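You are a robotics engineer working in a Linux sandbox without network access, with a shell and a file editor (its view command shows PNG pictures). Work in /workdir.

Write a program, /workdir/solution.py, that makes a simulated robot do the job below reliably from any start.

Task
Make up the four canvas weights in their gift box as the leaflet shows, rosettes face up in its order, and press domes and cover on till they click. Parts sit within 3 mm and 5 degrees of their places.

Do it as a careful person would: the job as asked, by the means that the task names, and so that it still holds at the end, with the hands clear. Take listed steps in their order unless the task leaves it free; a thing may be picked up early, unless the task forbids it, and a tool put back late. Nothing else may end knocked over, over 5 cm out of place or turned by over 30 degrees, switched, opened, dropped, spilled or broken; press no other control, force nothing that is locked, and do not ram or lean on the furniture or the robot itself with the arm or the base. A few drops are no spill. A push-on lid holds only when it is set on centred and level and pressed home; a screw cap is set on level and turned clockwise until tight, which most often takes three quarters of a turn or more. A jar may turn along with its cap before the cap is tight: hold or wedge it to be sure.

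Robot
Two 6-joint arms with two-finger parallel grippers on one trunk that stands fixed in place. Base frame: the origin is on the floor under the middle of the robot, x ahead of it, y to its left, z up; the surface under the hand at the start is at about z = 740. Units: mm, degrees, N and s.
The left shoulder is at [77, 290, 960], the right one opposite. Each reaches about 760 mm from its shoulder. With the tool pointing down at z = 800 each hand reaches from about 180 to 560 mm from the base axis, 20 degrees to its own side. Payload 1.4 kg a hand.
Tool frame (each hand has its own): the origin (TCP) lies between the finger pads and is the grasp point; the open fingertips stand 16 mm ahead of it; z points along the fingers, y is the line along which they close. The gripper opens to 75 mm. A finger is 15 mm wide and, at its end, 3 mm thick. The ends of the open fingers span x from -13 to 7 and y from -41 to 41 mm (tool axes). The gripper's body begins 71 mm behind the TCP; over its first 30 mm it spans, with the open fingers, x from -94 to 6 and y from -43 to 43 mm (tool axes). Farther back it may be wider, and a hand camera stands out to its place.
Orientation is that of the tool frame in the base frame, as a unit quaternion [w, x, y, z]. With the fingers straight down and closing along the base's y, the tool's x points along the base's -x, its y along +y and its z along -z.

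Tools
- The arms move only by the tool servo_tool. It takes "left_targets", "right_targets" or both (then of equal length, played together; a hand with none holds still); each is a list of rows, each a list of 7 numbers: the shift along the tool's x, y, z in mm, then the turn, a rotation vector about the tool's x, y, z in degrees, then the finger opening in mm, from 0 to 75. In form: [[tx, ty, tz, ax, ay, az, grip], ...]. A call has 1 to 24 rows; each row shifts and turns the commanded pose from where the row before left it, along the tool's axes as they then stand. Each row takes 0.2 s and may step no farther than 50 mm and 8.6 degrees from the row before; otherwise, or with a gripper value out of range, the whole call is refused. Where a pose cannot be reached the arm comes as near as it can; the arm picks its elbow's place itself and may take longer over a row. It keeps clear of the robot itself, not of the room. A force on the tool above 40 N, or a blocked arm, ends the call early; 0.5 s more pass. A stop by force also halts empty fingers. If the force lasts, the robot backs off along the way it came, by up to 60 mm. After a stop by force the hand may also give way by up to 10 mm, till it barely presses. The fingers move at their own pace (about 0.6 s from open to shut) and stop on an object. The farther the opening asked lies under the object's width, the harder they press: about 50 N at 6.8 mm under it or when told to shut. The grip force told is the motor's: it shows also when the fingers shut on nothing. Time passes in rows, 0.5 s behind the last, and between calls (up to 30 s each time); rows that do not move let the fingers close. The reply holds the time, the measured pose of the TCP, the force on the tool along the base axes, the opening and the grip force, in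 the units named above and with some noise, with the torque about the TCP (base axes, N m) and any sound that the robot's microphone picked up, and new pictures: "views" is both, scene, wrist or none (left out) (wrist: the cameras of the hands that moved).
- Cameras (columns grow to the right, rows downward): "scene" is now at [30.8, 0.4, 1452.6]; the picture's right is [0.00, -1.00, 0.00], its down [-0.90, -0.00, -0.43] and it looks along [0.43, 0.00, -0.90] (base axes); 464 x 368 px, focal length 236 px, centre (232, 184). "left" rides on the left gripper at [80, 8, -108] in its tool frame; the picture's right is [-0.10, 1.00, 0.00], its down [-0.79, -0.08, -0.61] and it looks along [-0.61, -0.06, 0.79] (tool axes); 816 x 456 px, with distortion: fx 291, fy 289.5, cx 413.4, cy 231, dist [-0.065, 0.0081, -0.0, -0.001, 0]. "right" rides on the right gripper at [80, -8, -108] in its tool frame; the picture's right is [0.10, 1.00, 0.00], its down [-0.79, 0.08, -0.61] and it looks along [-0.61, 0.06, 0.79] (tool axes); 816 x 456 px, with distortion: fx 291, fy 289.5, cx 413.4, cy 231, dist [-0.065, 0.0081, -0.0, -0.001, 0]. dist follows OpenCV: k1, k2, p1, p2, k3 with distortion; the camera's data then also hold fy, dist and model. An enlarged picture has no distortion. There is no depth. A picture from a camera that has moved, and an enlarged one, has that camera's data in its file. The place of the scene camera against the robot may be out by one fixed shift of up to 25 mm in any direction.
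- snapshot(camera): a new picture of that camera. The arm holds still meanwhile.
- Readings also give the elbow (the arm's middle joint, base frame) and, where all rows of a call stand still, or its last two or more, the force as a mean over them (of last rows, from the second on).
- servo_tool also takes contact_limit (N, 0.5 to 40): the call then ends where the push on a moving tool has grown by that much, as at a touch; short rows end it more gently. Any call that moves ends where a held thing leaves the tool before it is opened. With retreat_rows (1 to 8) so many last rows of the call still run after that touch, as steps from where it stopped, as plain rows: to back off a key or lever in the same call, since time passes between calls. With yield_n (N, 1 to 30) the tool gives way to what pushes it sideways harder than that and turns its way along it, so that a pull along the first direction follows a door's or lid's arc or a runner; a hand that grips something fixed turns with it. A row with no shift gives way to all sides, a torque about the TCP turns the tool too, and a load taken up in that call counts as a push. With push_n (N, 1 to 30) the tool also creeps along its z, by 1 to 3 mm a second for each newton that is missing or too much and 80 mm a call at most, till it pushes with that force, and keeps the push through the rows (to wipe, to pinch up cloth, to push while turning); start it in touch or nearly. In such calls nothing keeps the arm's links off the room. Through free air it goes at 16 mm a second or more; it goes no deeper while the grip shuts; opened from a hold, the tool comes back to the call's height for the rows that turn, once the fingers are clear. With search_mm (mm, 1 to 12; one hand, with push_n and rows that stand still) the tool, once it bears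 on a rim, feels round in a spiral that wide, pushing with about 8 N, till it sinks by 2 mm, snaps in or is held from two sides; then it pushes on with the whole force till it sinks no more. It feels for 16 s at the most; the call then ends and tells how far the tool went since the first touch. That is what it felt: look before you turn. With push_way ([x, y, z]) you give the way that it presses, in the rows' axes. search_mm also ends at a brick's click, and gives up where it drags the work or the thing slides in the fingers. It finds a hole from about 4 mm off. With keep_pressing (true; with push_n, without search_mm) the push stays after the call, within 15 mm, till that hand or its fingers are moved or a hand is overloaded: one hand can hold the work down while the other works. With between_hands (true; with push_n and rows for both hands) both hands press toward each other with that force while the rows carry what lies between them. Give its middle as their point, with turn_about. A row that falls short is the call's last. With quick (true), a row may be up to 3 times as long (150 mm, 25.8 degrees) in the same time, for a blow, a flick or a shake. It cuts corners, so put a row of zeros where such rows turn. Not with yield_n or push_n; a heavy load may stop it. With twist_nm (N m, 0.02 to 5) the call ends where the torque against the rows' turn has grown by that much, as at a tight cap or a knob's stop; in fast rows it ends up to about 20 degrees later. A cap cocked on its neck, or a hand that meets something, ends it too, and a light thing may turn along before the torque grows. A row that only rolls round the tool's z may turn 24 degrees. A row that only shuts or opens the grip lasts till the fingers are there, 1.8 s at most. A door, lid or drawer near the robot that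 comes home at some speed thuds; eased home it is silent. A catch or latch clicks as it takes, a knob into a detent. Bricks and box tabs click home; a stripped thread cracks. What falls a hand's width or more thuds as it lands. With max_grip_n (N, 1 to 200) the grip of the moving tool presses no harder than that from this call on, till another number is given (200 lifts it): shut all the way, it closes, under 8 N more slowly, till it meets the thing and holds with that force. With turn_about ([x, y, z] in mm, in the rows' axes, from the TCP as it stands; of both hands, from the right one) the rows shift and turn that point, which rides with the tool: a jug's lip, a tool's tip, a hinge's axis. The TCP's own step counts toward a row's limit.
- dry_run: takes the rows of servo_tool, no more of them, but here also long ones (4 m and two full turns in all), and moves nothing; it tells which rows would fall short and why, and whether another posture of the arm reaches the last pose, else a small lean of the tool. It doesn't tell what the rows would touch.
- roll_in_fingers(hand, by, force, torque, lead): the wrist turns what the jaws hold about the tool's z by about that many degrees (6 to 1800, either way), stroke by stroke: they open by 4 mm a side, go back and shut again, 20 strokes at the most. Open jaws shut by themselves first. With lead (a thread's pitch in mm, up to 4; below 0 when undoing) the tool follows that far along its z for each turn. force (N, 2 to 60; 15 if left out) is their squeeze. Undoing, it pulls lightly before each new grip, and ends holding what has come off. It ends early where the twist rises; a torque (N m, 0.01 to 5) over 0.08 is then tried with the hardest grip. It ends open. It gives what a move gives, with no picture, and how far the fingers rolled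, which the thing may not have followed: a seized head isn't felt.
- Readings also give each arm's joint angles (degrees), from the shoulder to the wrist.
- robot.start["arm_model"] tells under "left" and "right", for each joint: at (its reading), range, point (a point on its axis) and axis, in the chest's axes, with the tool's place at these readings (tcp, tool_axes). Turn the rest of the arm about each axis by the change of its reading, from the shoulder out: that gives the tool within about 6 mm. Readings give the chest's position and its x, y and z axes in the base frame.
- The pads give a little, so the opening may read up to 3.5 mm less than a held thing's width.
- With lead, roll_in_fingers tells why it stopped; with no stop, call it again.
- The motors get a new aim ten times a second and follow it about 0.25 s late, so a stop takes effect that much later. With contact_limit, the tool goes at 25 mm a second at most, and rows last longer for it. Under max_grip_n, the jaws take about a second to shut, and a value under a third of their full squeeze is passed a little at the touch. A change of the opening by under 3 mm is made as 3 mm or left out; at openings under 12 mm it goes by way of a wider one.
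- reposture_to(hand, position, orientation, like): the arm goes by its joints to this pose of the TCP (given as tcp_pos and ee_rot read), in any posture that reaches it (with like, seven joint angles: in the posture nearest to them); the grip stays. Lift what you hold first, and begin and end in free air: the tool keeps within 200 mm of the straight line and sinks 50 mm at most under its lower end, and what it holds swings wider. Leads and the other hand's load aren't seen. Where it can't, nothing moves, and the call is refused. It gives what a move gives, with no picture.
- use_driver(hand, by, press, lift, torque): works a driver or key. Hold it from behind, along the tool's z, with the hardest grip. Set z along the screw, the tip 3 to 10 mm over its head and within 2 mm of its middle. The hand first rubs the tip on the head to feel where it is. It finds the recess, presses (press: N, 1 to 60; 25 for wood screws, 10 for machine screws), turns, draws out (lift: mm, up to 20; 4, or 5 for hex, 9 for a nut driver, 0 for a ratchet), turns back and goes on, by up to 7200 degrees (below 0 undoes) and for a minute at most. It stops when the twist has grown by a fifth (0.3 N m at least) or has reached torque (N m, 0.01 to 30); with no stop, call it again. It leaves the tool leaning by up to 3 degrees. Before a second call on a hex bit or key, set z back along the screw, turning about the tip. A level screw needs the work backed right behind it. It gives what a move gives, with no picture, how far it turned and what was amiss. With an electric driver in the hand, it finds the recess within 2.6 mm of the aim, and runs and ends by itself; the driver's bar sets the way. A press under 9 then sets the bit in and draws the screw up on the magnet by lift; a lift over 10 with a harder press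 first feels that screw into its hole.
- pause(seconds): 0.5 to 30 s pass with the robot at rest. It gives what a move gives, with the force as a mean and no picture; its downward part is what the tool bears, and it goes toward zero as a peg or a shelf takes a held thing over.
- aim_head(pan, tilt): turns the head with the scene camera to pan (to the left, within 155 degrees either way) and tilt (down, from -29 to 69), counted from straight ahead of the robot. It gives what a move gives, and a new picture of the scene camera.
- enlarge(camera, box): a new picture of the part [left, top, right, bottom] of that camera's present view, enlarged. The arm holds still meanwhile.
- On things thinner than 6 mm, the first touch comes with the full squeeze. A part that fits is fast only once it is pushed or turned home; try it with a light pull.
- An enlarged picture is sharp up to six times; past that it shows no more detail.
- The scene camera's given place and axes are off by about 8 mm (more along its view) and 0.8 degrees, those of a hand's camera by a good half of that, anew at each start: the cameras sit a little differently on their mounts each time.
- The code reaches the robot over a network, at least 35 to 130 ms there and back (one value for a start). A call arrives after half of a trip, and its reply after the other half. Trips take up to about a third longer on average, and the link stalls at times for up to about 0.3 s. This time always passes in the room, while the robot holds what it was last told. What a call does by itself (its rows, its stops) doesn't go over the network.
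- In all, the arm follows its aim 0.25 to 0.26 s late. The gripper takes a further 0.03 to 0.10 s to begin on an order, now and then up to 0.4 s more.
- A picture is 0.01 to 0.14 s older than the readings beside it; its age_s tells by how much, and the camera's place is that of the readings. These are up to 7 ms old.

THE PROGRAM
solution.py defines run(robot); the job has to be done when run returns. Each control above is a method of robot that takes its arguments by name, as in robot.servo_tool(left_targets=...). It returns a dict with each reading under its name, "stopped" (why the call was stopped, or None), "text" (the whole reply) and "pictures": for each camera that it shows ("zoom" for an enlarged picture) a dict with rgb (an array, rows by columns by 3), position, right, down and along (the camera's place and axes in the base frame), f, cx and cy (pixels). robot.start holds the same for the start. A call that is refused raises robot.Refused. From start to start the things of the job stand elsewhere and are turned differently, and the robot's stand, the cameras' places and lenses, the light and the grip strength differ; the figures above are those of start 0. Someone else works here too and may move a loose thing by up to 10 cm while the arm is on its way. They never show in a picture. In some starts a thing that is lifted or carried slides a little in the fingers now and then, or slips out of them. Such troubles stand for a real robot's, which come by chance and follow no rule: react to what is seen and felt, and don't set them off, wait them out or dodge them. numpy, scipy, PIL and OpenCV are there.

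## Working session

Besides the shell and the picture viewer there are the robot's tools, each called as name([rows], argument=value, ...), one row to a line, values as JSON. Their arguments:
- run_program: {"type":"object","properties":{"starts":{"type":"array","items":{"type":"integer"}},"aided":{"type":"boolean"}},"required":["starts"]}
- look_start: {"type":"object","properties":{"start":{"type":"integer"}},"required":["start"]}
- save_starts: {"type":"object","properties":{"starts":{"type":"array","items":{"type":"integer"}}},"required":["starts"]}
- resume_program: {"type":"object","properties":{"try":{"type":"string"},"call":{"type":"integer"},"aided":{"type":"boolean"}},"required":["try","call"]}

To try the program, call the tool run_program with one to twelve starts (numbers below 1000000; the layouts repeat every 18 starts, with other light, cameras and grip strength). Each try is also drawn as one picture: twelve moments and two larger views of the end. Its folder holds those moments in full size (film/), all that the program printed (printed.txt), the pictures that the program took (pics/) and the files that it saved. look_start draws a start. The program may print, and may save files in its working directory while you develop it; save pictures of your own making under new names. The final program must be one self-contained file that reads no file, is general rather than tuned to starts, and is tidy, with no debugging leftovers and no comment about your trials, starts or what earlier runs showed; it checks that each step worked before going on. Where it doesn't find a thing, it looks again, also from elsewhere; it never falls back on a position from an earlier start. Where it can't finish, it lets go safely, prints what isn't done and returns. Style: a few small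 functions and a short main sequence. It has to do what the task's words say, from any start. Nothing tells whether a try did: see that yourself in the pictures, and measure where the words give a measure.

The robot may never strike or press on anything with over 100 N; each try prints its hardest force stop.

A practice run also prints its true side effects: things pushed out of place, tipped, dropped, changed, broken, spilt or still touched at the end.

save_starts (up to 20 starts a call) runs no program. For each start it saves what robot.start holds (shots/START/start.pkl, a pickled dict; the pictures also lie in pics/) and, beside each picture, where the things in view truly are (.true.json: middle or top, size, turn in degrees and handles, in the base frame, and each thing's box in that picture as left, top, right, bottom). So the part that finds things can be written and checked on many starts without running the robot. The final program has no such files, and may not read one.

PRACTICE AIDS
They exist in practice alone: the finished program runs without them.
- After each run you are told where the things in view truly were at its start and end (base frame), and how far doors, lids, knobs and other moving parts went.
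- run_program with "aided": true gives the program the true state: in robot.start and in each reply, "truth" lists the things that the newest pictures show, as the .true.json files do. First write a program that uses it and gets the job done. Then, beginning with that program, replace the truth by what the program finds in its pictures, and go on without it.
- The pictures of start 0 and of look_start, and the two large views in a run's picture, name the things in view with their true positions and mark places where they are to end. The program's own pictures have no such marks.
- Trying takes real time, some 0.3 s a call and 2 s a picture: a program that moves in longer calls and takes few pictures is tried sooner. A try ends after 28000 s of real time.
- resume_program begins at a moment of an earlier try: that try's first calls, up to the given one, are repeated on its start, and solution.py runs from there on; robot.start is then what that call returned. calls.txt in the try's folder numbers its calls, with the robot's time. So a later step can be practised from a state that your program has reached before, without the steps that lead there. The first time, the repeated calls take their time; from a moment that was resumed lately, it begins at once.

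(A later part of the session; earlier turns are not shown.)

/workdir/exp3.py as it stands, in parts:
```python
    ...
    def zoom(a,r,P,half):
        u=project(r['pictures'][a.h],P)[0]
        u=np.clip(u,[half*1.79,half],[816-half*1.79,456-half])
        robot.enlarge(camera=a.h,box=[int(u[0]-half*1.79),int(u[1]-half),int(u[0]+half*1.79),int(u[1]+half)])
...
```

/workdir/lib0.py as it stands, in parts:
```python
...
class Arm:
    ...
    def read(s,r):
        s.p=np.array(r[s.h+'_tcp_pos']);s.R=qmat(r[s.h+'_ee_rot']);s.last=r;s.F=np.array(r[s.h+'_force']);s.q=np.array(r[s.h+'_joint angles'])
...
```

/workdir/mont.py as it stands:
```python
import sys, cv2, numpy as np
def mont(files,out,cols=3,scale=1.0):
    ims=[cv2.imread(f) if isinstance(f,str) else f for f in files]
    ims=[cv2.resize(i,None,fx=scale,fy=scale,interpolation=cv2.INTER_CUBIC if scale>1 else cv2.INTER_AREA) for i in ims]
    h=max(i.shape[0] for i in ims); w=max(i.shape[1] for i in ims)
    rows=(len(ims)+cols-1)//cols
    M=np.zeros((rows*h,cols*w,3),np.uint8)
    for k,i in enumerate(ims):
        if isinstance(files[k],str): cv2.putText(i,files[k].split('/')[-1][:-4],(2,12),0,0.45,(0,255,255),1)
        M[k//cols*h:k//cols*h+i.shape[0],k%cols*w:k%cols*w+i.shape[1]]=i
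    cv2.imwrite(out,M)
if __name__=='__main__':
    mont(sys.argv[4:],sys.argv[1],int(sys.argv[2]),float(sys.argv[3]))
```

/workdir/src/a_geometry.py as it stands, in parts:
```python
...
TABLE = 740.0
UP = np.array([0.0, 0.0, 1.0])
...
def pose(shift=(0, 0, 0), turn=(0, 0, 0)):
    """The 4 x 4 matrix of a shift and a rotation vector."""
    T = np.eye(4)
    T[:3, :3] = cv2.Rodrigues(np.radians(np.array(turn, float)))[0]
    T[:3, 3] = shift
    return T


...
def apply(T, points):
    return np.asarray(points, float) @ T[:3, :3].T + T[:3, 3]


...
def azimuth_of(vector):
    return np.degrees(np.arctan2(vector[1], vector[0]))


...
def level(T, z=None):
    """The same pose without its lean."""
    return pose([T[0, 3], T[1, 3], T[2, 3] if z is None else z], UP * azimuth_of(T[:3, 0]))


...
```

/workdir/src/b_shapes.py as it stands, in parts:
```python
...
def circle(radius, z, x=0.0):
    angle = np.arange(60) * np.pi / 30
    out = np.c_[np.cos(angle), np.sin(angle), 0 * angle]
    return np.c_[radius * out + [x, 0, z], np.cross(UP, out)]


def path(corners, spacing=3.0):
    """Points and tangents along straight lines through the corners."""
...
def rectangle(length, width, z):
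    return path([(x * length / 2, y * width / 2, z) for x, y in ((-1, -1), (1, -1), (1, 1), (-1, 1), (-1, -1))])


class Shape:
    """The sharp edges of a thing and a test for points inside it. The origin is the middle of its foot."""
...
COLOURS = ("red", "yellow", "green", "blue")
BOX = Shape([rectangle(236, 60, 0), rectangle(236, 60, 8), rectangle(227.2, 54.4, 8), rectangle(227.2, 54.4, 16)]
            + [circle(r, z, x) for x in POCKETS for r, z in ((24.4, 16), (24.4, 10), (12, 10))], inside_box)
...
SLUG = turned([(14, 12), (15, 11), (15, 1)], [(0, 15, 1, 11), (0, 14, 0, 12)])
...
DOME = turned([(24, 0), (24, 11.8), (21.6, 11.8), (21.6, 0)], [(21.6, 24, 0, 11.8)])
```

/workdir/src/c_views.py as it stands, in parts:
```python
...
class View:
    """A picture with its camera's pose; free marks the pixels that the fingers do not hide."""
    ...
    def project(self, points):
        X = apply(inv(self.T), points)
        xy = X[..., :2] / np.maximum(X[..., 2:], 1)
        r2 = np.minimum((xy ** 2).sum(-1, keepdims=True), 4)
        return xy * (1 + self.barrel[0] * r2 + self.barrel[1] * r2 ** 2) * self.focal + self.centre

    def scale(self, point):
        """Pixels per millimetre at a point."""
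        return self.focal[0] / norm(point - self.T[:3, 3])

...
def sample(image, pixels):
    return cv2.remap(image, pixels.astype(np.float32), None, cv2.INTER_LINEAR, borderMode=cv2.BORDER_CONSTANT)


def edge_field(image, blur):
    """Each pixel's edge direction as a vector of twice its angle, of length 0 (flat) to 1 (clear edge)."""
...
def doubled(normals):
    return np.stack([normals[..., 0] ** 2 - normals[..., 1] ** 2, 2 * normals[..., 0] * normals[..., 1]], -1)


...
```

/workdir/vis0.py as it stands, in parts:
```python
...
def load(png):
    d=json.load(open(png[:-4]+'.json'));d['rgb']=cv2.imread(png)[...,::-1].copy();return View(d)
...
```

run_program(starts=[19,27,30,32,35,29,18,20,21,22])

```text
start 19: the program ran to its end; ended at 11 s after 11 calls; force stops 0; side effects: none; picture: runs/017_start19/film.png
truly, at the start (base frame, mm): gift box base middle [536.0, -84.0, 748.0], turned -88.0 degrees; weight shell middle [557.0, 154.0, 750.0], turned 49.0 degrees; steel slug middle [658.0, 101.0, 746.0], turned -34.0 degrees; rosette disc middle [651.0, -354.0, 757.0], turned -99.0 degrees; weight shell middle [401.0, 164.0, 750.0], turned -78.0 degrees; steel slug middle [671.0, 189.0, 746.0], turned -20.0 degrees; rosette disc middle [594.0, -273.0, 757.0], turned -99.0 degrees; weight shell middle [473.0, 163.0, 750.0], turned -90.0 degrees; steel slug middle [358.0, 84.0, 746.0], turned -113.0 degrees; rosette disc middle [663.0, -285.0, 757.0], turned -99.0 degrees; weight shell middle [393.0, 13.0, 750.0], turned -68.0 degrees; steel slug middle [436.0, 102.0, 746.0], turned -95.0 degrees; rosette disc middle [582.0, -342.0, 757.0], turned -99.0 degrees; gold-rimmed dome middle [353.0, -91.0, 749.0], turned 27.0 degrees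; gold-rimmed dome middle [368.0, -351.0, 749.0], turned -161.0 degrees; gold-rimmed dome middle [420.0, -227.0, 749.0], turned -160.0 degrees
truly, at the end (base frame, mm): gift box base middle [536.0, -84.0, 748.0], turned -88.0 degrees; weight shell middle [557.0, 154.0, 750.0], turned 49.0 degrees; steel slug middle [658.0, 101.0, 746.0], turned -34.0 degrees; rosette disc middle [651.0, -354.0, 757.0], turned -99.0 degrees; weight shell middle [401.0, 164.0, 750.0], turned -78.0 degrees; steel slug middle [671.0, 189.0, 746.0], turned -20.0 degrees; rosette disc middle [594.0, -273.0, 757.0], turned -99.0 degrees; weight shell middle [473.0, 163.0, 750.0], turned -90.0 degrees; steel slug middle [358.0, 84.0, 746.0], turned -113.0 degrees; rosette disc middle [663.0, -285.0, 757.0], turned -99.0 degrees; weight shell middle [393.0, 13.0, 750.0], turned -68.0 degrees; steel slug middle [436.0, 102.0, 746.0], turned -95.0 degrees; rosette disc middle [582.0, -342.0, 757.0], turned -99.0 degrees; gold-rimmed dome middle [353.0, -91.0, 749.0], turned 27.0 degrees; gold-rimmed dome middle [368.0, -351.0, 749.0], turned -161.0 degrees; gold-rimmed dome middle [420.0, -227.0, 749.0], turned -160.0 degrees

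start 27: the program ran to its end; ended at 12 s after 11 calls; force stops 0; side effects: none; picture: runs/017_start27/film.png
truly, at the start (base frame, mm): gift box base middle [452.0, 115.0, 748.0], turned -87.0 degrees; weight shell middle [289.0, 309.0, 750.0], turned -171.0 degrees; steel slug middle [518.0, 405.0, 746.0], turned 99.0 degrees; rosette disc middle [623.0, -120.0, 757.0], turned -85.0 degrees; weight shell middle [303.0, 230.0, 750.0], turned -33.0 degrees; steel slug middle [313.0, 426.0, 746.0], turned 67.0 degrees; rosette disc middle [547.0, -56.0, 757.0], turned -85.0 degrees; weight shell middle [375.0, 321.0, 750.0], turned -98.0 degrees; steel slug middle [584.0, 328.0, 746.0], turned -125.0 degrees; rosette disc middle [617.0, -50.0, 757.0], turned -85.0 degrees; weight shell middle [464.0, 279.0, 750.0], turned -12.0 degrees; steel slug middle [628.0, 399.0, 746.0], turned -44.0 degrees; rosette disc middle [554.0, -126.0, 757.0], turned -85.0 degrees; gold-rimmed dome middle [302.0, -167.0, 749.0], turned -151.0 degrees; gold-rimmed dome middle [441.0, -231.0, 749.0], turned 20.0 degrees; gold-rimmed dome middle [301.0, 122.0, 749.0], turned 137.0 degrees
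truly, at the end (base frame, mm): gift box base middle [452.0, 115.0, 748.0], turned -87.0 degrees; weight shell middle [289.0, 309.0, 750.0], turned -171.0 degrees; steel slug middle [518.0, 405.0, 746.0], turned 99.0 degrees; rosette disc middle [623.0, -120.0, 757.0], turned -85.0 degrees; weight shell middle [303.0, 230.0, 750.0], turned -33.0 degrees; steel slug middle [313.0, 426.0, 746.0], turned 67.0 degrees; rosette disc middle [547.0, -56.0, 757.0], turned -85.0 degrees; weight shell middle [375.0, 321.0, 750.0], turned -98.0 degrees; steel slug middle [584.0, 328.0, 746.0], turned -125.0 degrees; rosette disc middle [617.0, -50.0, 757.0], turned -85.0 degrees; weight shell middle [464.0, 279.0, 750.0], turned -12.0 degrees; steel slug middle [628.0, 399.0, 746.0], turned -44.0 degrees; rosette disc middle [554.0, -126.0, 757.0], turned -85.0 degrees; gold-rimmed dome middle [302.0, -167.0, 749.0], turned -151.0 degrees; gold-rimmed dome middle [441.0, -231.0, 749.0], turned 20.0 degrees; gold-rimmed dome middle [301.0, 122.0, 749.0], turned 137.0 degrees

start 30: the program ran to its end; ended at 12 s after 11 calls; force stops 0; side effects: none; picture: runs/017_start30/film.png
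truly, at the start (base frame, mm): gift box base middle [395.0, 43.0, 748.0], turned -48.0 degrees; weight shell middle [304.0, 200.0, 750.0], turned 62.0 degrees; rosette disc middle [531.0, -231.0, 757.0], turned -90.0 degrees; weight shell middle [311.0, 277.0, 750.0], turned -83.0 degrees; steel slug middle [382.0, 192.0, 746.0], turned 8.0 degrees; rosette disc middle [460.0, -162.0, 757.0], turned -90.0 degrees; weight shell middle [579.0, 222.0, 750.0], turned 97.0 degrees; steel slug middle [582.0, 294.0, 746.0], turned -41.0 degrees; rosette disc middle [530.0, -161.0, 757.0], turned -90.0 degrees; weight shell middle [380.0, 287.0, 750.0], turned -96.0 degrees; steel slug middle [476.0, 234.0, 746.0], turned -147.0 degrees; rosette disc middle [461.0, -232.0, 757.0], turned -90.0 degrees; gold-rimmed dome middle [337.0, -319.0, 749.0], turned -92.0 degrees; gold-rimmed dome middle [366.0, -249.0, 749.0], turned -86.0 degrees; gold-rimmed dome middle [327.0, -173.0, 749.0], turned -131.0 degrees; gold-rimmed dome middle [611.0, -284.0, 749.0], turned 129.0 degrees
truly, at the end (base frame, mm): gift box base middle [395.0, 43.0, 748.0], turned -48.0 degrees; weight shell middle [304.0, 200.0, 750.0], turned 62.0 degrees; steel slug middle [642.0, 284.0, 746.0], turned 35.0 degrees; rosette disc middle [531.0, -231.0, 757.0], turned -90.0 degrees; weight shell middle [311.0, 277.0, 750.0], turned -83.0 degrees; steel slug middle [382.0, 192.0, 746.0], turned 8.0 degrees; rosette disc middle [460.0, -162.0, 757.0], turned -90.0 degrees; weight shell middle [579.0, 222.0, 750.0], turned 97.0 degrees; steel slug middle [582.0, 294.0, 746.0], turned -41.0 degrees; rosette disc middle [530.0, -161.0, 757.0], turned -90.0 degrees; weight shell middle [380.0, 287.0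, 750.0], turned -96.0 degrees; steel slug middle [476.0, 234.0, 746.0], turned -147.0 degrees; rosette disc middle [461.0, -232.0, 757.0], turned -90.0 degrees; gold-rimmed dome middle [337.0, -319.0, 749.0], turned -92.0 degrees; gold-rimmed dome middle [366.0, -249.0, 749.0], turned -86.0 degrees; gold-rimmed dome middle [327.0, -173.0, 749.0], turned -131.0 degrees

start 32: the program ran to its end; ended at 11 s after 11 calls; force stops 0; side effects: none; picture: runs/017_start32/film.png
truly, at the start (base frame, mm): gift box base middle [463.0, 42.0, 748.0], turned -86.0 degrees; weight shell middle [315.0, 225.0, 750.0], turned -114.0 degrees; steel slug middle [324.0, 69.0, 746.0], turned -19.0 degrees; rosette disc middle [569.0, -202.0, 757.0], turned -81.0 degrees; weight shell middle [694.0, 218.0, 750.0], turned 17.0 degrees; steel slug middle [404.0, 208.0, 746.0], turned -44.0 degrees; rosette disc middle [489.0, -143.0, 757.0], turned -81.0 degrees; weight shell middle [388.0, 79.0, 750.0], turned -90.0 degrees; steel slug middle [475.0, 257.0, 746.0], turned 89.0 degrees; rosette disc middle [558.0, -132.0, 757.0], turned -81.0 degrees; weight shell middle [338.0, -21.0, 750.0], turned 26.0 degrees; steel slug middle [395.0, 277.0, 746.0], turned -117.0 degrees; rosette disc middle [500.0, -212.0, 757.0], turned -81.0 degrees; gold-rimmed dome middle [441.0, -302.0, 749.0], turned 58.0 degrees; gold-rimmed dome middle [573.0, -337.0, 749.0], turned 135.0 degrees; gold-rimmed dome middle [343.0, -112.0, 749.0], turned 149.0 degrees
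truly, at the end (base frame, mm): gift box base middle [463.0, 42.0, 748.0], turned -86.0 degrees; weight shell middle [315.0, 225.0, 750.0], turned -114.0 degrees; steel slug middle [324.0, 69.0, 746.0], turned -19.0 degrees; rosette disc middle [569.0, -202.0, 757.0], turned -81.0 degrees; weight shell middle [694.0, 218.0, 750.0], turned 17.0 degrees; steel slug middle [404.0, 208.0, 746.0], turned -44.0 degrees; rosette disc middle [489.0, -143.0, 757.0], turned -81.0 degrees; weight shell middle [388.0, 79.0, 750.0], turned -90.0 degrees; steel slug middle [475.0, 257.0, 746.0], turned 89.0 degrees; rosette disc middle [558.0, -132.0, 757.0], turned -81.0 degrees; weight shell middle [338.0, -21.0, 750.0], turned 26.0 degrees; steel slug middle [395.0, 277.0, 746.0], turned -117.0 degrees; rosette disc middle [500.0, -212.0, 757.0], turned -81.0 degrees; gold-rimmed dome middle [441.0, -302.0, 749.0], turned 58.0 degrees; gold-rimmed dome middle [573.0, -337.0, 749.0], turned 135.0 degrees; gold-rimmed dome middle [343.0, -112.0, 749.0], turned 149.0 degrees

start 35: the program ran to its end; ended at 11 s after 11 calls; force stops 0; side effects: none; picture: runs/017_start35/film.png
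truly, at the start (base frame, mm): gift box base middle [413.0, 135.0, 748.0], turned 56.0 degrees; weight shell middle [380.0, 316.0, 750.0], turned 105.0 degrees; steel slug middle [500.0, 298.0, 746.0], turned -175.0 degrees; rosette disc middle [546.0, -123.0, 757.0], turned -86.0 degrees; weight shell middle [305.0, 354.0, 750.0], turned 175.0 degrees; steel slug middle [610.0, 417.0, 746.0], turned 12.0 degrees; rosette disc middle [471.0, -58.0, 757.0], turned -86.0 degrees; weight shell middle [610.0, 347.0, 750.0], turned 27.0 degrees; steel slug middle [574.0, 274.0, 746.0], turned -72.0 degrees; rosette disc middle [541.0, -53.0, 757.0], turned -86.0 degrees; weight shell middle [376.0, 404.0, 750.0], turned -102.0 degrees; steel slug middle [540.0, 368.0, 746.0], turned -124.0 degrees; rosette disc middle [476.0, -128.0, 757.0], turned -86.0 degrees; gold-rimmed dome middle [350.0, -265.0, 749.0], turned -126.0 degrees; gold-rimmed dome middle [642.0, -68.0, 749.0], turned 180.0 degrees; gold-rimmed dome middle [364.0, -72.0, 749.0], turned 84.0 degrees
truly, at the end (base frame, mm): gift box base middle [413.0, 135.0, 748.0], turned 56.0 degrees; weight shell middle [380.0, 316.0, 750.0], turned 105.0 degrees; steel slug middle [500.0, 298.0, 746.0], turned -175.0 degrees; rosette disc middle [546.0, -123.0, 757.0], turned -86.0 degrees; weight shell middle [305.0, 354.0, 750.0], turned 175.0 degrees; steel slug middle [610.0, 417.0, 746.0], turned 12.0 degrees; rosette disc middle [471.0, -58.0, 757.0], turned -86.0 degrees; weight shell middle [610.0, 347.0, 750.0], turned 27.0 degrees; steel slug middle [574.0, 274.0, 746.0], turned -72.0 degrees; rosette disc middle [541.0, -53.0, 757.0], turned -86.0 degrees; weight shell middle [376.0, 404.0, 750.0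], turned -102.0 degrees; steel slug middle [540.0, 368.0, 746.0], turned -124.0 degrees; rosette disc middle [476.0, -128.0, 757.0], turned -86.0 degrees; gold-rimmed dome middle [350.0, -265.0, 749.0], turned -126.0 degrees; gold-rimmed dome middle [642.0, -68.0, 749.0], turned 180.0 degrees; gold-rimmed dome middle [364.0, -72.0, 749.0], turned 84.0 degrees

start 29: the program ran to its end; ended at 12 s after 11 calls; force stops 0; side effects: none; picture: runs/017_start29/film.png
truly, at the start (base frame, mm): gift box base middle [437.0, -51.0, 748.0], turned -93.0 degrees; weight shell middle [252.0, -3.0, 750.0], turned 21.0 degrees; steel slug middle [647.0, 193.0, 746.0], turned 164.0 degrees; rosette disc middle [510.0, -315.0, 757.0], turned -96.0 degrees; weight shell middle [255.0, 230.0, 750.0], turned -13.0 degrees; steel slug middle [521.0, 140.0, 746.0], turned 77.0 degrees; rosette disc middle [447.0, -238.0, 757.0], turned -96.0 degrees; weight shell middle [415.0, 118.0, 750.0], turned -171.0 degrees; steel slug middle [254.0, 114.0, 746.0], turned 110.0 degrees; rosette disc middle [517.0, -245.0, 757.0], turned -96.0 degrees; weight shell middle [336.0, -11.0, 750.0], turned 112.0 degrees; steel slug middle [398.0, 185.0, 746.0], turned -112.0 degrees; rosette disc middle [440.0, -308.0, 757.0], turned -96.0 degrees; gold-rimmed dome middle [324.0, -100.0, 749.0], turned 84.0 degrees; gold-rimmed dome middle [322.0, -202.0, 749.0], turned -174.0 degrees; gold-rimmed dome middle [546.0, -423.0, 749.0], turned -163.0 degrees
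truly, at the end (base frame, mm): gift box base middle [437.0, -51.0, 748.0], turned -93.0 degrees; weight shell middle [252.0, -3.0, 750.0], turned 21.0 degrees; steel slug middle [647.0, 193.0, 746.0], turned 164.0 degrees; rosette disc middle [510.0, -315.0, 757.0], turned -96.0 degrees; weight shell middle [255.0, 230.0, 750.0], turned -13.0 degrees; steel slug middle [521.0, 140.0, 746.0], turned 77.0 degrees; rosette disc middle [447.0, -238.0, 757.0], turned -96.0 degrees; weight shell middle [415.0, 118.0, 750.0], turned -171.0 degrees; steel slug middle [254.0, 114.0, 746.0], turned 110.0 degrees; rosette disc middle [517.0, -245.0, 757.0], turned -96.0 degrees; weight shell middle [336.0, -11.0, 750.0], turned 112.0 degrees; steel slug middle [398.0, 185.0, 746.0], turned -112.0 degrees; rosette disc middle [440.0, -308.0, 757.0], turned -96.0 degrees; gold-rimmed dome middle [324.0, -100.0, 749.0], turned 84.0 degrees; gold-rimmed dome middle [322.0, -202.0, 749.0], turned -174.0 degrees; gold-rimmed dome middle [546.0, -423.0, 749.0], turned -163.0 degrees

start 18: the program ran to its end; ended at 11 s after 11 calls; force stops 0; side effects: none; picture: runs/017_start18/film.png
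truly, at the start (base frame, mm): gift box base middle [373.0, 23.0, 748.0], turned -92.0 degrees; weight shell middle [211.0, 226.0, 750.0], turned 2.0 degrees; steel slug middle [407.0, 199.0, 746.0], turned 107.0 degrees; rosette disc middle [455.0, -213.0, 757.0], turned -72.0 degrees; weight shell middle [229.0, 306.0, 750.0], turned 127.0 degrees; steel slug middle [230.0, 160.0, 746.0], turned -166.0 degrees; rosette disc middle [367.0, -167.0, 757.0], turned -72.0 degrees; weight shell middle [316.0, 301.0, 750.0], turned 116.0 degrees; steel slug middle [393.0, 264.0, 746.0], turned -174.0 degrees; rosette disc middle [433.0, -146.0, 757.0], turned -72.0 degrees; weight shell middle [228.0, 75.0, 750.0], turned 47.0 degrees; steel slug middle [316.0, 227.0, 746.0], turned -72.0 degrees; rosette disc middle [388.0, -234.0, 757.0], turned -72.0 degrees; gold-rimmed dome middle [251.0, -40.0, 749.0], turned 109.0 degrees; gold-rimmed dome middle [274.0, -165.0, 749.0], turned 102.0 degrees; gold-rimmed dome middle [394.0, -345.0, 749.0], turned -34.0 degrees
truly, at the end (base frame, mm): gift box base middle [373.0, 23.0, 748.0], turned -92.0 degrees; weight shell middle [211.0, 226.0, 750.0], turned 2.0 degrees; steel slug middle [407.0, 199.0, 746.0], turned 107.0 degrees; rosette disc middle [455.0, -213.0, 757.0], turned -72.0 degrees; weight shell middle [229.0, 306.0, 750.0], turned 127.0 degrees; steel slug middle [230.0, 160.0, 746.0], turned -166.0 degrees; rosette disc middle [367.0, -167.0, 757.0], turned -72.0 degrees; weight shell middle [316.0, 301.0, 750.0], turned 116.0 degrees; steel slug middle [393.0, 264.0, 746.0], turned -174.0 degrees; rosette disc middle [433.0, -146.0, 757.0], turned -72.0 degrees; weight shell middle [228.0, 75.0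, 750.0], turned 47.0 degrees; steel slug middle [316.0, 227.0, 746.0], turned -72.0 degrees; rosette disc middle [388.0, -234.0, 757.0], turned -72.0 degrees; gold-rimmed dome middle [251.0, -40.0, 749.0], turned 109.0 degrees; gold-rimmed dome middle [274.0, -165.0, 749.0], turned 102.0 degrees; gold-rimmed dome middle [394.0, -345.0, 749.0], turned -34.0 degrees

start 20: the program ran to its end; ended at 11 s after 11 calls; force stops 0; side effects: none; picture: runs/017_start20/film.png
truly, at the start (base frame, mm): gift box base middle [465.0, -37.0, 748.0], turned -87.0 degrees; weight shell middle [325.0, 123.0, 750.0], turned -173.0 degrees; steel slug middle [507.0, 169.0, 746.0], turned 161.0 degrees; rosette disc middle [494.0, -300.0, 757.0], turned -91.0 degrees; weight shell middle [313.0, 241.0, 750.0], turned 23.0 degrees; steel slug middle [617.0, 217.0, 746.0], turned 172.0 degrees; rosette disc middle [425.0, -229.0, 757.0], turned -91.0 degrees; weight shell middle [433.0, 168.0, 750.0], turned -5.0 degrees; steel slug middle [383.0, 264.0, 746.0], turned -152.0 degrees; rosette disc middle [495.0, -230.0, 757.0], turned -91.0 degrees; weight shell middle [349.0, -66.0, 750.0], turned 71.0 degrees; steel slug middle [564.0, 119.0, 746.0], turned -149.0 degrees; rosette disc middle [424.0, -299.0, 757.0], turned -91.0 degrees; gold-rimmed dome middle [345.0, 8.0, 749.0], turned -78.0 degrees; gold-rimmed dome middle [321.0, -283.0, 749.0], turned 133.0 degrees; gold-rimmed dome middle [430.0, -408.0, 749.0], turned -91.0 degrees
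truly, at the end (base frame, mm): gift box base middle [465.0, -37.0, 748.0], turned -87.0 degrees; weight shell middle [325.0, 123.0, 750.0], turned -173.0 degrees; steel slug middle [507.0, 169.0, 746.0], turned 161.0 degrees; rosette disc middle [494.0, -300.0, 757.0], turned -91.0 degrees; weight shell middle [313.0, 241.0, 750.0], turned 23.0 degrees; steel slug middle [617.0, 217.0, 746.0], turned 172.0 degrees; rosette disc middle [425.0, -229.0, 757.0], turned -91.0 degrees; weight shell middle [433.0, 168.0, 750.0], turned -5.0 degrees; steel slug middle [383.0, 264.0, 746.0], turned -152.0 degrees; rosette disc middle [495.0, -230.0, 757.0], turned -91.0 degrees; weight shell middle [349.0, -66.0, 750.0], turned 71.0 degrees; steel slug middle [564.0, 119.0, 746.0], turned -149.0 degrees; rosette disc middle [424.0, -299.0, 757.0], turned -91.0 degrees; gold-rimmed dome middle [345.0, 8.0, 749.0], turned -78.0 degrees; gold-rimmed dome middle [321.0, -283.0, 749.0], turned 133.0 degrees; gold-rimmed dome middle [430.0, -408.0, 749.0], turned -91.0 degrees

start 21: the program ran to its end; ended at 11 s after 11 calls; force stops 0; side effects: none; picture: runs/017_start21/film.png
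truly, at the start (base frame, mm): gift box base middle [455.0, 81.0, 748.0], turned -90.0 degrees; weight shell middle [362.0, 51.0, 750.0], turned 113.0 degrees; steel slug middle [550.0, 224.0, 746.0], turned 174.0 degrees; rosette disc middle [583.0, -202.0, 757.0], turned -82.0 degrees; weight shell middle [306.0, 308.0, 750.0], turned 125.0 degrees; steel slug middle [561.0, 291.0, 746.0], turned 78.0 degrees; rosette disc middle [503.0, -143.0, 757.0], turned -82.0 degrees; weight shell middle [414.0, 282.0, 750.0], turned -84.0 degrees; steel slug middle [498.0, 254.0, 746.0], turned 66.0 degrees; rosette disc middle [573.0, -133.0, 757.0], turned -82.0 degrees; weight shell middle [391.0, 357.0, 750.0], turned 144.0 degrees; steel slug middle [533.0, 367.0, 746.0], turned -168.0 degrees; rosette disc middle [513.0, -212.0, 757.0], turned -82.0 degrees; gold-rimmed dome middle [417.0, -314.0, 749.0], turned 21.0 degrees; gold-rimmed dome middle [414.0, -104.0, 749.0], turned 56.0 degrees; gold-rimmed dome middle [359.0, 139.0, 749.0], turned -82.0 degrees
truly, at the end (base frame, mm): gift box base middle [455.0, 81.0, 748.0], turned -90.0 degrees; weight shell middle [362.0, 51.0, 750.0], turned 113.0 degrees; steel slug middle [550.0, 224.0, 746.0], turned 174.0 degrees; rosette disc middle [583.0, -202.0, 757.0], turned -82.0 degrees; weight shell middle [306.0, 308.0, 750.0], turned 125.0 degrees; steel slug middle [561.0, 291.0, 746.0], turned 78.0 degrees; rosette disc middle [503.0, -143.0, 757.0], turned -82.0 degrees; weight shell middle [414.0, 282.0, 750.0], turned -84.0 degrees; steel slug middle [498.0, 254.0, 746.0], turned 66.0 degrees; rosette disc middle [573.0, -133.0, 757.0], turned -82.0 degrees; weight shell middle [391.0, 357.0, 750.0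], turned 144.0 degrees; steel slug middle [533.0, 367.0, 746.0], turned -168.0 degrees; rosette disc middle [513.0, -212.0, 757.0], turned -82.0 degrees; gold-rimmed dome middle [417.0, -314.0, 749.0], turned 21.0 degrees; gold-rimmed dome middle [414.0, -104.0, 749.0], turned 56.0 degrees; gold-rimmed dome middle [359.0, 139.0, 749.0], turned -82.0 degrees

start 22: the program ran to its end; ended at 11 s after 11 calls; force stops 0; side effects: none; picture: runs/017_start22/film.png
truly, at the start (base frame, mm): gift box base middle [495.0, 144.0, 748.0], turned -92.0 degrees; weight shell middle [421.0, 441.0, 750.0], turned 168.0 degrees; steel slug middle [378.0, 53.0, 746.0], turned -173.0 degrees; rosette disc middle [594.0, -101.0, 757.0], turned -80.0 degrees; weight shell middle [395.0, 212.0, 750.0], turned 70.0 degrees; steel slug middle [532.0, 398.0, 746.0], turned 175.0 degrees; rosette disc middle [513.0, -43.0, 757.0], turned -80.0 degrees; weight shell middle [372.0, 126.0, 750.0], turned -156.0 degrees; steel slug middle [459.0, 352.0, 746.0], turned 156.0 degrees; rosette disc middle [582.0, -32.0, 757.0], turned -80.0 degrees; weight shell middle [582.0, 302.0, 750.0], turned -38.0 degrees; steel slug middle [609.0, 386.0, 746.0], turned 98.0 degrees; rosette disc middle [525.0, -112.0, 757.0], turned -80.0 degrees; gold-rimmed dome middle [351.0, -66.0, 749.0], turned -53.0 degrees; gold-rimmed dome middle [569.0, -219.0, 749.0], turned -4.0 degrees; gold-rimmed dome middle [412.0, -297.0, 749.0], turned -8.0 degrees
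truly, at the end (base frame, mm): gift box base middle [495.0, 144.0, 748.0], turned -92.0 degrees; weight shell middle [421.0, 441.0, 750.0], turned 168.0 degrees; steel slug middle [378.0, 53.0, 746.0], turned -173.0 degrees; rosette disc middle [594.0, -101.0, 757.0], turned -80.0 degrees; weight shell middle [395.0, 212.0, 750.0], turned 70.0 degrees; steel slug middle [532.0, 398.0, 746.0], turned 175.0 degrees; rosette disc middle [513.0, -43.0, 757.0], turned -80.0 degrees; weight shell middle [372.0, 126.0, 750.0], turned -156.0 degrees; steel slug middle [459.0, 352.0, 746.0], turned 156.0 degrees; rosette disc middle [582.0, -32.0, 757.0], turned -80.0 degrees; weight shell middle [582.0, 302.0, 750.0], turned -38.0 degrees; steel slug middle [609.0, 386.0, 746.0], turned 98.0 degrees; rosette disc middle [525.0, -112.0, 757.0], turned -80.0 degrees; gold-rimmed dome middle [351.0, -66.0, 749.0], turned -53.0 degrees; gold-rimmed dome middle [569.0, -219.0, 749.0], turned -4.0 degrees; gold-rimmed dome middle [412.0, -297.0, 749.0], turned -8.0 degrees
```

```bash
cd /workdir
cat > dv.py <<'EOF'
import glob,json,pickle,sys,time
exec(''.join(open(f).read() for f in sorted(glob.glob('/workdir/src/*.py')))+open('/workdir/xdev.py').read())
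from mont import mont
def loadpic(png):
    d=json.load(open(png[:-4]+'.json'));d['rgb']=cv2.imread(png)[...,::-1].copy();return d
def true_things(s): 
    out={}
    for c in ('scene','left','right'):
        for t in json.load(open('/workdir/shots/%d/pics/000_%s.true.json'%(s%18,c)))['things']: out[tuple(t['centre'])]=t
    return list(out.values())
EOF
cat > m_o.py <<'EOF'
from dv import *
ims=[]
X,Y=np.meshgrid(np.arange(860,150,-1.),np.arange(560,-560,-1.),indexing='ij');P=np.dstack([X,Y,0*X+TABLE+5])
for s in (19,27,30,32,35,29):
    acc=0;w=0
    for f in sorted(glob.glob('runs/017_start%d/pics/*zoom.png'%s)):
        v=View(loadpic(f));u=v.project(P);m=sample(v.free,u)[...,None]>.99;acc=acc+sample(v.image,u)*m;w=w+m
    ims.append((acc/np.maximum(w,1)).astype(np.uint8)[...,::-1].copy());print(v.size,v.scale(np.array([500,300,740.])))
mont(ims,'tmp/a.png',2,.7)
EOF
python3 m_o.py
```

```text
[464 368] 1.1840454582100999
[464 368] 1.1899782273549768
[464 368] 1.1920391420810348
[464 368] 1.1972992781142757
[464 368] 1.1886840250060733
[464 368] 1.1920626072170013
```

View /workdir/tmp/a.png

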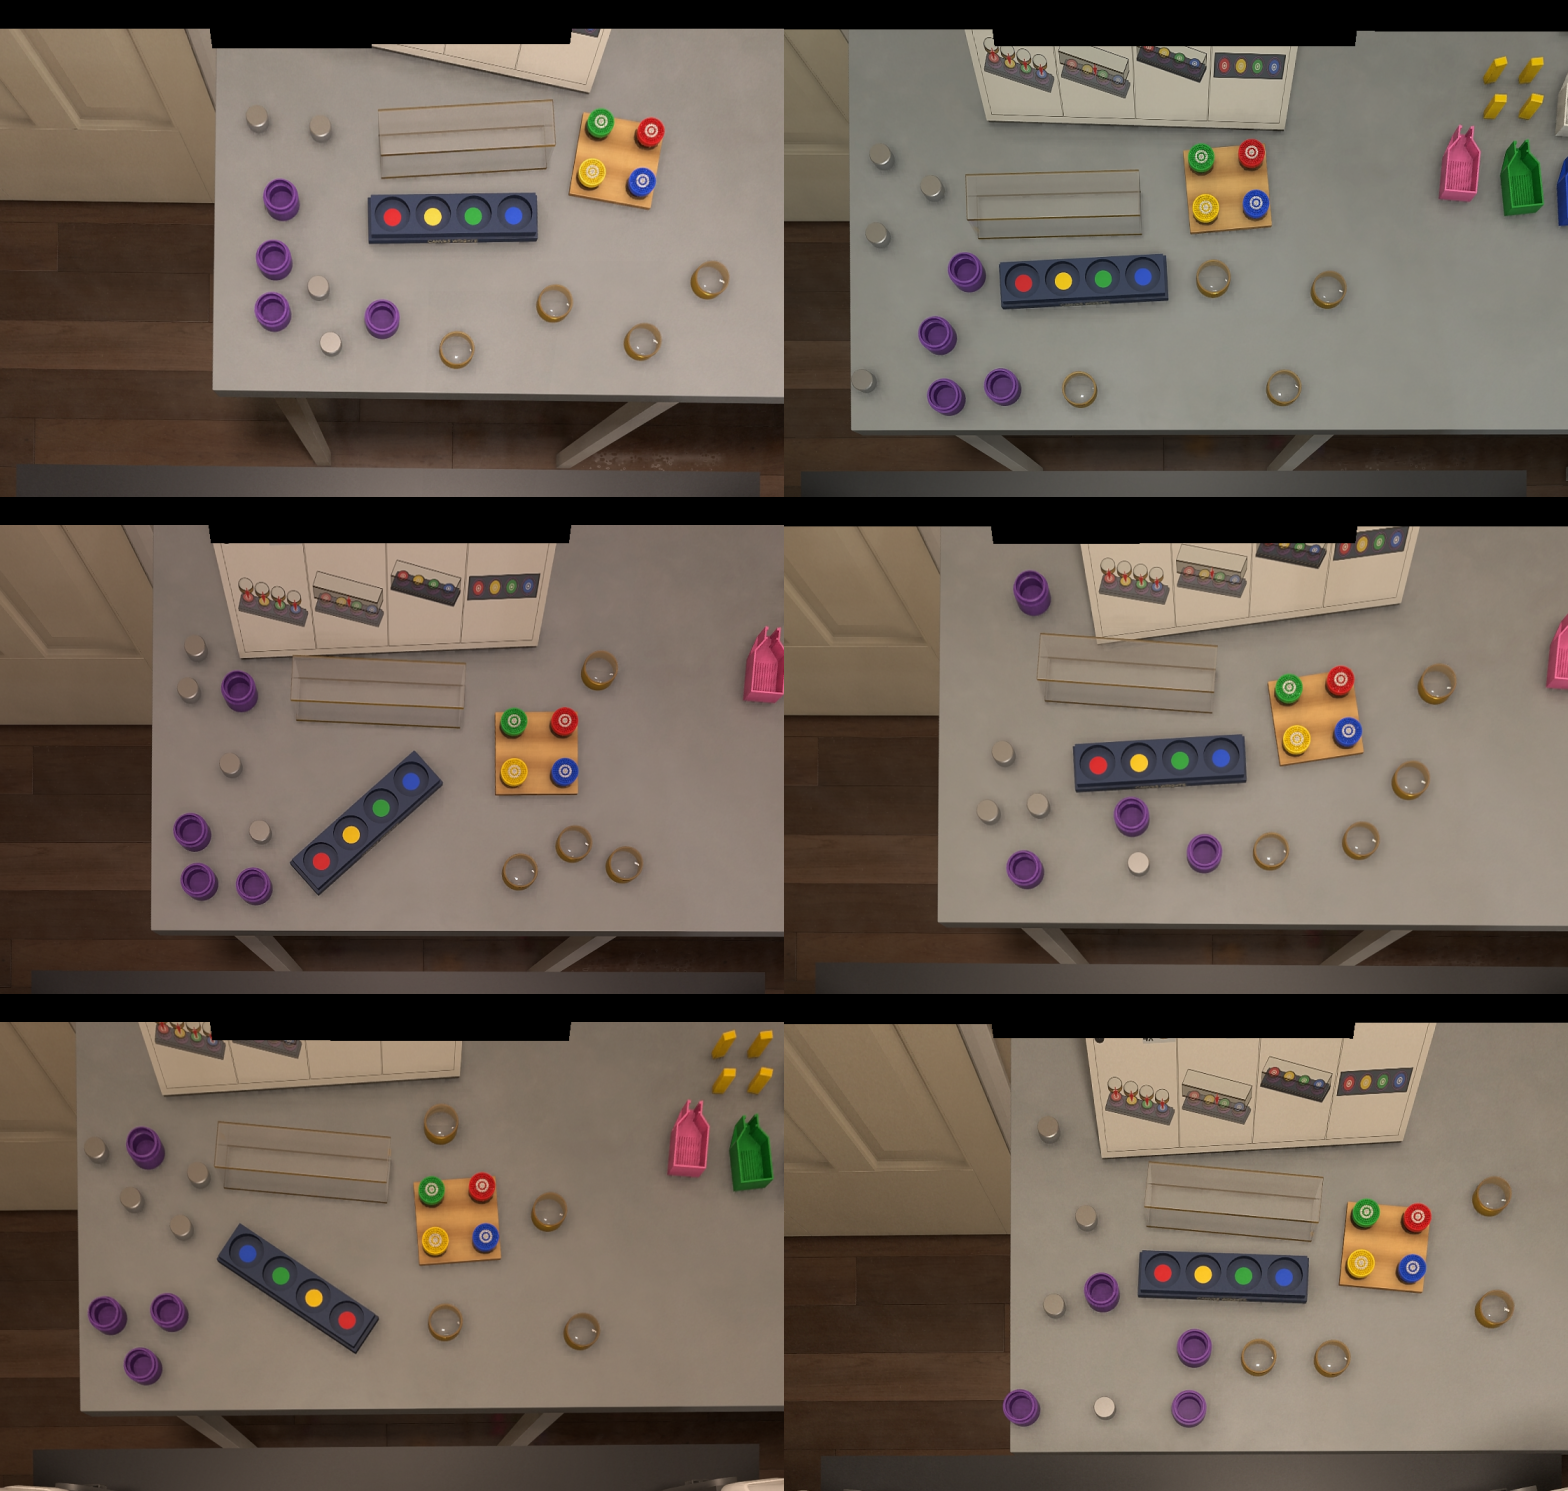

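```bash
cd /workdir && cat >> src/b_shapes.py <<'EOF'
COVER_SIZE = (232.0, 59.4, 38.0)
COVER = Shape([rectangle(*COVER_SIZE[:2], z) for z in (0, 1.6, COVER_SIZE[2] - 1.6, COVER_SIZE[2])])
LEAFLET = Shape([path([(45, -210, 96), (0, -210, 0), (0, 210, 0), (45, 210, 96)], 6)])

EOF
cat > src/e_find.py <<'EOF'

# ---------------------------------------------------------------- finding things

# Ranges of hue (degrees), saturation and brightness (the table's is 1).
TINTS = {"red": (340, 372, 0.5, 1, 0.25, 9), "yellow": (38, 66, 0.5, 1, 0.5, 9), "green": (90, 165, 0.4, 1, 0.2, 9),
         "blue": (205, 240, 0.6, 1, 0.3, 9), "purple": (250, 300, 0.35, 1, 0.1, 9), "gold": (22, 60, 0.25, 1, 0.15, 1.2),
         "navy": (205, 250, 0.2, 0.62, 0.08, 0.9), "grey": (0, 360, 0, 0.2, 0.45, 9), "pale": (0, 360, 0, 0.42, 0.55, 9)}


class Map(View):
    """Views from one place, redrawn as seen straight down at a pixel a millimetre."""

    def __init__(self, views, low, high):
        x, y = np.meshgrid(np.arange(low[0], high[0]), np.arange(high[1], low[1], -1))
        self.ground = np.dstack([x, y, np.full(x.shape, TABLE)]).astype(np.float32)
        total, count = 0, 0
        for view in views:
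            pixels = view.project(self.ground)
            shown = sample(view.free, pixels) > 0.99
            blurred = cv2.GaussianBlur(view.image, (0, 0), 0.35 * view.scale(self.ground.mean((0, 1))))
            total, count = total + sample(blurred, pixels) * shown[..., None], count + shown
        eye = views[0].T[:3, 3]
        super().__init__(dict(rgb=total / np.maximum(count, 1)[..., None], position=eye, right=(1, 0, 0), down=(0, -1, 0),
                              along=(0, 0, -1), f=eye[2] - TABLE, cx=eye[0] - low[0], cy=high[1] - eye[1]))
        self.free = cv2.erode(np.float32(count > 0), np.ones((5, 5)))
        self.field = edge_field(self.image, 0.8) * self.free[..., None]
        light = self.image.sum(2)
        table = np.median(self.image[light >= np.percentile(light[count > 0], 50)], axis=0) if np.any(count) else 1
        self.hsv = cv2.cvtColor(np.float32(self.image / table), cv2.COLOR_RGB2HSV)

    def tint(self, name):
        first, last, dull, rich, dark, bright = TINTS[name]
        hue, saturation, value = self.hsv.transpose(2, 0, 1)
        return self.free * (((hue - first) % 360 <= last - first) & (saturation >= dull) & (saturation <= rich)
                            & (value >= dark) & (value <= bright))

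    def layer(self, image, z):
        """An image of this map, for things at height z."""
        return sample(image, self.project(self.ground + np.float32(UP * z)))

    def share(self, name, inner, outer, z):
        """For each place, the share of a ring round it that has this tint."""
        r = np.hypot(*np.mgrid[-outer:outer + 1, -outer:outer + 1])
        ring = np.float32((r >= inner) & (r <= outer))
        tinted, shown = (cv2.filter2D(self.layer(mask, z), -1, ring / ring.sum(), borderType=0)
                         for mask in (self.tint(name), self.free))
        return tinted / np.maximum(shown, 0.6)

    def votes(self, shape, z=0.0, yaws=(0,), pitch=1):
        """For each place, how well the shape's edges are borne out there, and at which yaw."""
        heights = np.round(shape.points[:, 2] / 2) * 2 if np.ptp(shape.points[:, 2]) < 50 else np.round(shape.points[:, 2] / 12) * 12
        layers = {h: cv2.blur(self.layer(self.field, z + h), (2 * pitch - 1,) * 2)[::pitch, ::pitch] for h in set(heights)}
        reach = int(norm(shape.points[:, :2], axis=1).max() / pitch) + 2
        scores = []
        for yaw in yaws:
            spin = pose(turn=UP * yaw)
            cells = np.round(apply(spin, shape.points)[:, :2] * [1, -1] / pitch).astype(int) + reach
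            ways = doubled(apply(spin, shape.tangents)[:, 1::-1]) / len(cells)
            score = 0
            for (h, layer), part in product(layers.items(), (0, 1)):
                kernel = np.zeros((2 * reach + 1,) * 2, np.float32)
                np.add.at(kernel, tuple(cells[heights == h, ::-1].T), ways[heights == h, part])
                score = score + cv2.filter2D(layer[..., part], -1, kernel, borderType=0)
            scores.append(score)
        return [cv2.resize(np.float32(a), tuple(self.size), interpolation=cv2.INTER_NEAREST)
                for a in (np.max(scores, 0), np.array(yaws)[np.argmax(scores, 0)])]

    def peaks(self, score, least, z=0.0, yaws=None):
        """(score, pose) of each peak of a score, best first."""
        score, found = score.copy(), []
        while score.max() > least and len(found) < 8:
            row, column = np.unravel_index(score.argmax(), score.shape)
            found.append((score.max(), pose(self.ground[row, column] + UP * z, UP * (0 if yaws is None else yaws[row, column]))))
            cv2.circle(score, (int(column), int(row)), 28, 0, -1)
        return found

    def local(self, T):
        """The map's places in the frame of T."""
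        return apply(inv(level(T)), self.ground).transpose(2, 0, 1)


def find_round(chart, kind, z=0.0):
    """For each place on the chart, how much it looks like a round part whose foot is z above the table."""
    if kind == "shell":
        return chart.share("purple", 0, 23, z + 12)
    if kind == "slug":
        plain = np.minimum(chart.share("grey", 0, 12, z + 12), 1 - 4 * chart.share("gold", 16, 26, z + 6))
        return chart.votes(SLUG, z)[0] * np.clip(plain * 1.3, 0, 1)
    if kind == "dome":
        ring = chart.share("gold", 19, 26, z + 6) - chart.share("gold", 0, 13, z + 6) - chart.share("gold", 33, 38, z + 6)
        return chart.votes(DOME, z)[0].clip(0) * np.clip(ring * 3, 0, 1)
    rim = chart.share(kind, 11, 18, z + 4) - chart.share(kind, 23, 27, z + 4) / 2
    return rim * np.clip(chart.share("pale", 0, 9, z + 5) * 6, 0, 1)


def find_box(chart):
    """The box's pose, its long axis either way round."""
    mask = cv2.morphologyEx(chart.layer(chart.tint("navy"), 12), cv2.MORPH_OPEN, np.ones((3, 3)))
    mask = cv2.morphologyEx(np.uint8(mask > 0.5), cv2.MORPH_CLOSE, np.ones((5, 5)))
    for contour in sorted(cv2.findContours(mask, cv2.RETR_EXTERNAL, cv2.CHAIN_APPROX_SIMPLE)[0], key=cv2.contourArea)[::-1]:
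        (column, row), (length, width), angle = cv2.minAreaRect(contour)
        if 205 < max(length, width) < 270 and 45 < min(length, width) < 85:
            return pose(chart.ground[int(row), int(column)], UP * (-angle if length > width else 90 - angle))
    return None

EOF
cat > m_det.py <<'EOF'
from dv import *
ims=[]
for s in map(int,sys.argv[1:]):
    t0=time.time();V=[View(loadpic(f)) for f in sorted(glob.glob('runs/017_start%d/pics/*zoom.png'%s))]
    c=Map(V,(150,-550),(800,550));t1=time.time();box=find_box(c);TT=true_things(s);tb=[t for t in TT if 'box' in t['name']][0];d=np.array(tb['centre'][:2])-box[:2,3]
    out='%d box d%s yaw %.1f |'%(s,d,(azimuth_of(box[:3,0])-tb['yaw']+90)%180-90);im=c.image.astype(np.uint8)[...,::-1].copy()
    for kind,z,key in (('shell',0,'shell'),('slug',0,'slug'),('dome',0,'dome'),*[(k,14,'disc') for k in COLOURS]):
        pk=c.peaks(find_round(c,kind,z),.1,z);n=1 if z else 4;P=np.array([t['centre'][:2] for t in TT if key in t['name']])
        e=[norm(P-T[:2,3]-d,axis=1).min() for _,T in pk[:n]];e=[x for x in e if x<40 or kind!='dome']
        out+=' %s %.2f/%.2f e%.0f'%(kind,pk[n-1][0] if len(pk)>=n else 0,pk[n][0] if len(pk)>n else 0,max(e+[0]))
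    t2=time.time();x,y,_=c.local(box)
    sc,yw=c.votes(LEAFLET,0,np.arange(-30,31,2),2);lf=c.peaks(sc*(c.ground[...,0]>box[0,3]),.05,0,yw)
    lx,ly,_=c.local(lf[0][1]);c.field*=(~((abs(x)<125)&(abs(y)<38))&~((lx>-4)&(abs(ly)<260)))[...,None]
    t3=time.time();sc,yw=c.votes(COVER,0,np.arange(0,180,3),2);cv=c.peaks(sc,.05,0,yw)
    print(out,'leaf',[round(float(a),2) for a,_ in lf[:2]],'cover',[round(float(a),2) for a,_ in cv[:2]],cv[0][1][:2,3]+d,'t %.1f %.1f %.1f %.1f'%(t1-t0,t2-t1,t3-t2,time.time()-t3))
    for sh,T in ((LEAFLET,lf[0][1]),(COVER,cv[0][1]),(BOX,box)):
        for q in c.project(apply(T,sh.points)): cv2.circle(im,(int(q[0]),int(q[1])),1,(0,255,0),-1)
    ims.append(np.rot90(im)[:450,50:900].copy())
mont(ims[:6],'tmp/a.png',2,.8)
EOF
python3 m_det.py 19 27 30 32 35 29 18 20 21 22
```

```text
19 box d[-7.  2.] yaw -1.3 | shell 1.00/0.51 e11 slug 0.39/0.27 e11 dome 0.70/0.52 e5 red 0.99/0.32 e8 yellow 1.00/0.41 e7 green 0.99/0.34 e8 blue 0.97/0.32 e7 leaf [0.45, 0.45] cover [0.6, 0.57] [641. -96.] t 0.6 2.5 3.9 2.7
27 box d[ -1. -17.] yaw 0.0 | shell 1.00/0.52 e7 slug 0.41/0.27 e6 dome 0.74/0.53 e5 red 1.00/0.32 e9 yellow 1.00/0.51 e6 green 1.00/0.53 e7 blue 0.99/0.31 e6 leaf [0.6, 0.55] cover [0.58, 0.47] [555. 151.] t 0.5 2.6 3.8 2.6
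30 box d[4. 5.] yaw -0.4 | shell 1.00/0.54 e7 slug 0.42/0.27 e4 dome 0.69/0.54 e7 red 1.00/0.31 e7 yellow 1.00/0.43 e5 green 1.00/0.33 e7 blue 0.99/0.32 e6 leaf [0.6, 0.54] cover [0.6, 0.47] [574.  25.] t 0.5 2.5 3.8 2.6
32 box d[-12.  18.] yaw -0.6 | shell 1.00/0.55 e9 slug 0.47/0.26 e9 dome 0.62/0.52 e18 red 0.99/0.33 e14 yellow 1.00/0.41 e9 green 1.00/0.35 e11 blue 0.99/0.33 e12 leaf [0.57, 0.54] cover [0.46, 0.39] [582.  78.] t 0.5 2.5 3.9 2.6
35 box d[-23.   1.] yaw 0.3 | shell 1.00/0.59 e8 slug 0.39/0.24 e5 dome 0.68/0.55 e7 red 1.00/0.31 e7 yellow 1.00/0.64 e5 green 1.00/0.53 e7 blue 0.99/0.32 e6 leaf [0.61, 0.56] cover [0.55, 0.46] [583. 123.] t 0.5 2.5 3.8 2.6
29 box d[-15.  15.] yaw 1.0 | shell 1.00/0.44 e6 slug 0.40/0.26 e5 dome 0.65/0.54 e15 red 1.00/0.32 e11 yellow 1.00/0.44 e8 green 1.00/0.34 e9 blue 0.99/0.32 e10 leaf [0.57, 0.51] cover [0.56, 0.46] [537. -65.] t 0.5 2.5 3.8 2.6
18 box d[-8. -4.] yaw 0.5 | shell 1.00/0.46 e5 slug 0.49/0.28 e3 dome 0.69/0.49 e9 red 1.00/0.32 e9 yellow 1.00/0.37 e6 green 1.00/0.34 e7 blue 0.99/0.32 e7 leaf [0.56, 0.5] cover [0.56, 0.48] [524.  26.] t 0.5 2.5 3.7 2.6
20 box d[ 0. -7.] yaw -0.5 | shell 1.00/0.42 e6 slug 0.40/0.29 e5 dome 0.70/0.53 e3 red 1.00/0.32 e2 yellow 1.00/0.35 e2 green 1.00/0.33 e3 blue 0.97/0.32 e1 leaf [0.6, 0.53] cover [0.56, 0.45] [572. -51.] t 0.5 2.4 3.8 2.6
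21 box d[ 7. 16.] yaw 0.0 | shell 1.00/0.48 e6 slug 0.41/0.25 e4 dome 0.71/0.52 e5 red 1.00/0.31 e6 yellow 1.00/0.53 e4 green 1.00/0.33 e4 blue 0.98/0.32 e6 leaf [0.56, 0.51] cover [0.56, 0.47] [563.  64.] t 0.5 2.5 3.8 2.6
22 box d[-18. -15.] yaw 1.1 | shell 1.00/0.61 e11 slug 0.43/0.28 e9 dome 0.70/0.53 e14 red 1.00/0.33 e12 yellow 1.00/0.57 e9 green 1.00/0.54 e11 blue 0.99/0.33 e11 leaf [0.63, 0.58] cover [0.6, 0.54] [584. 129.] t 0.5 2.5 3.8 2.6
```

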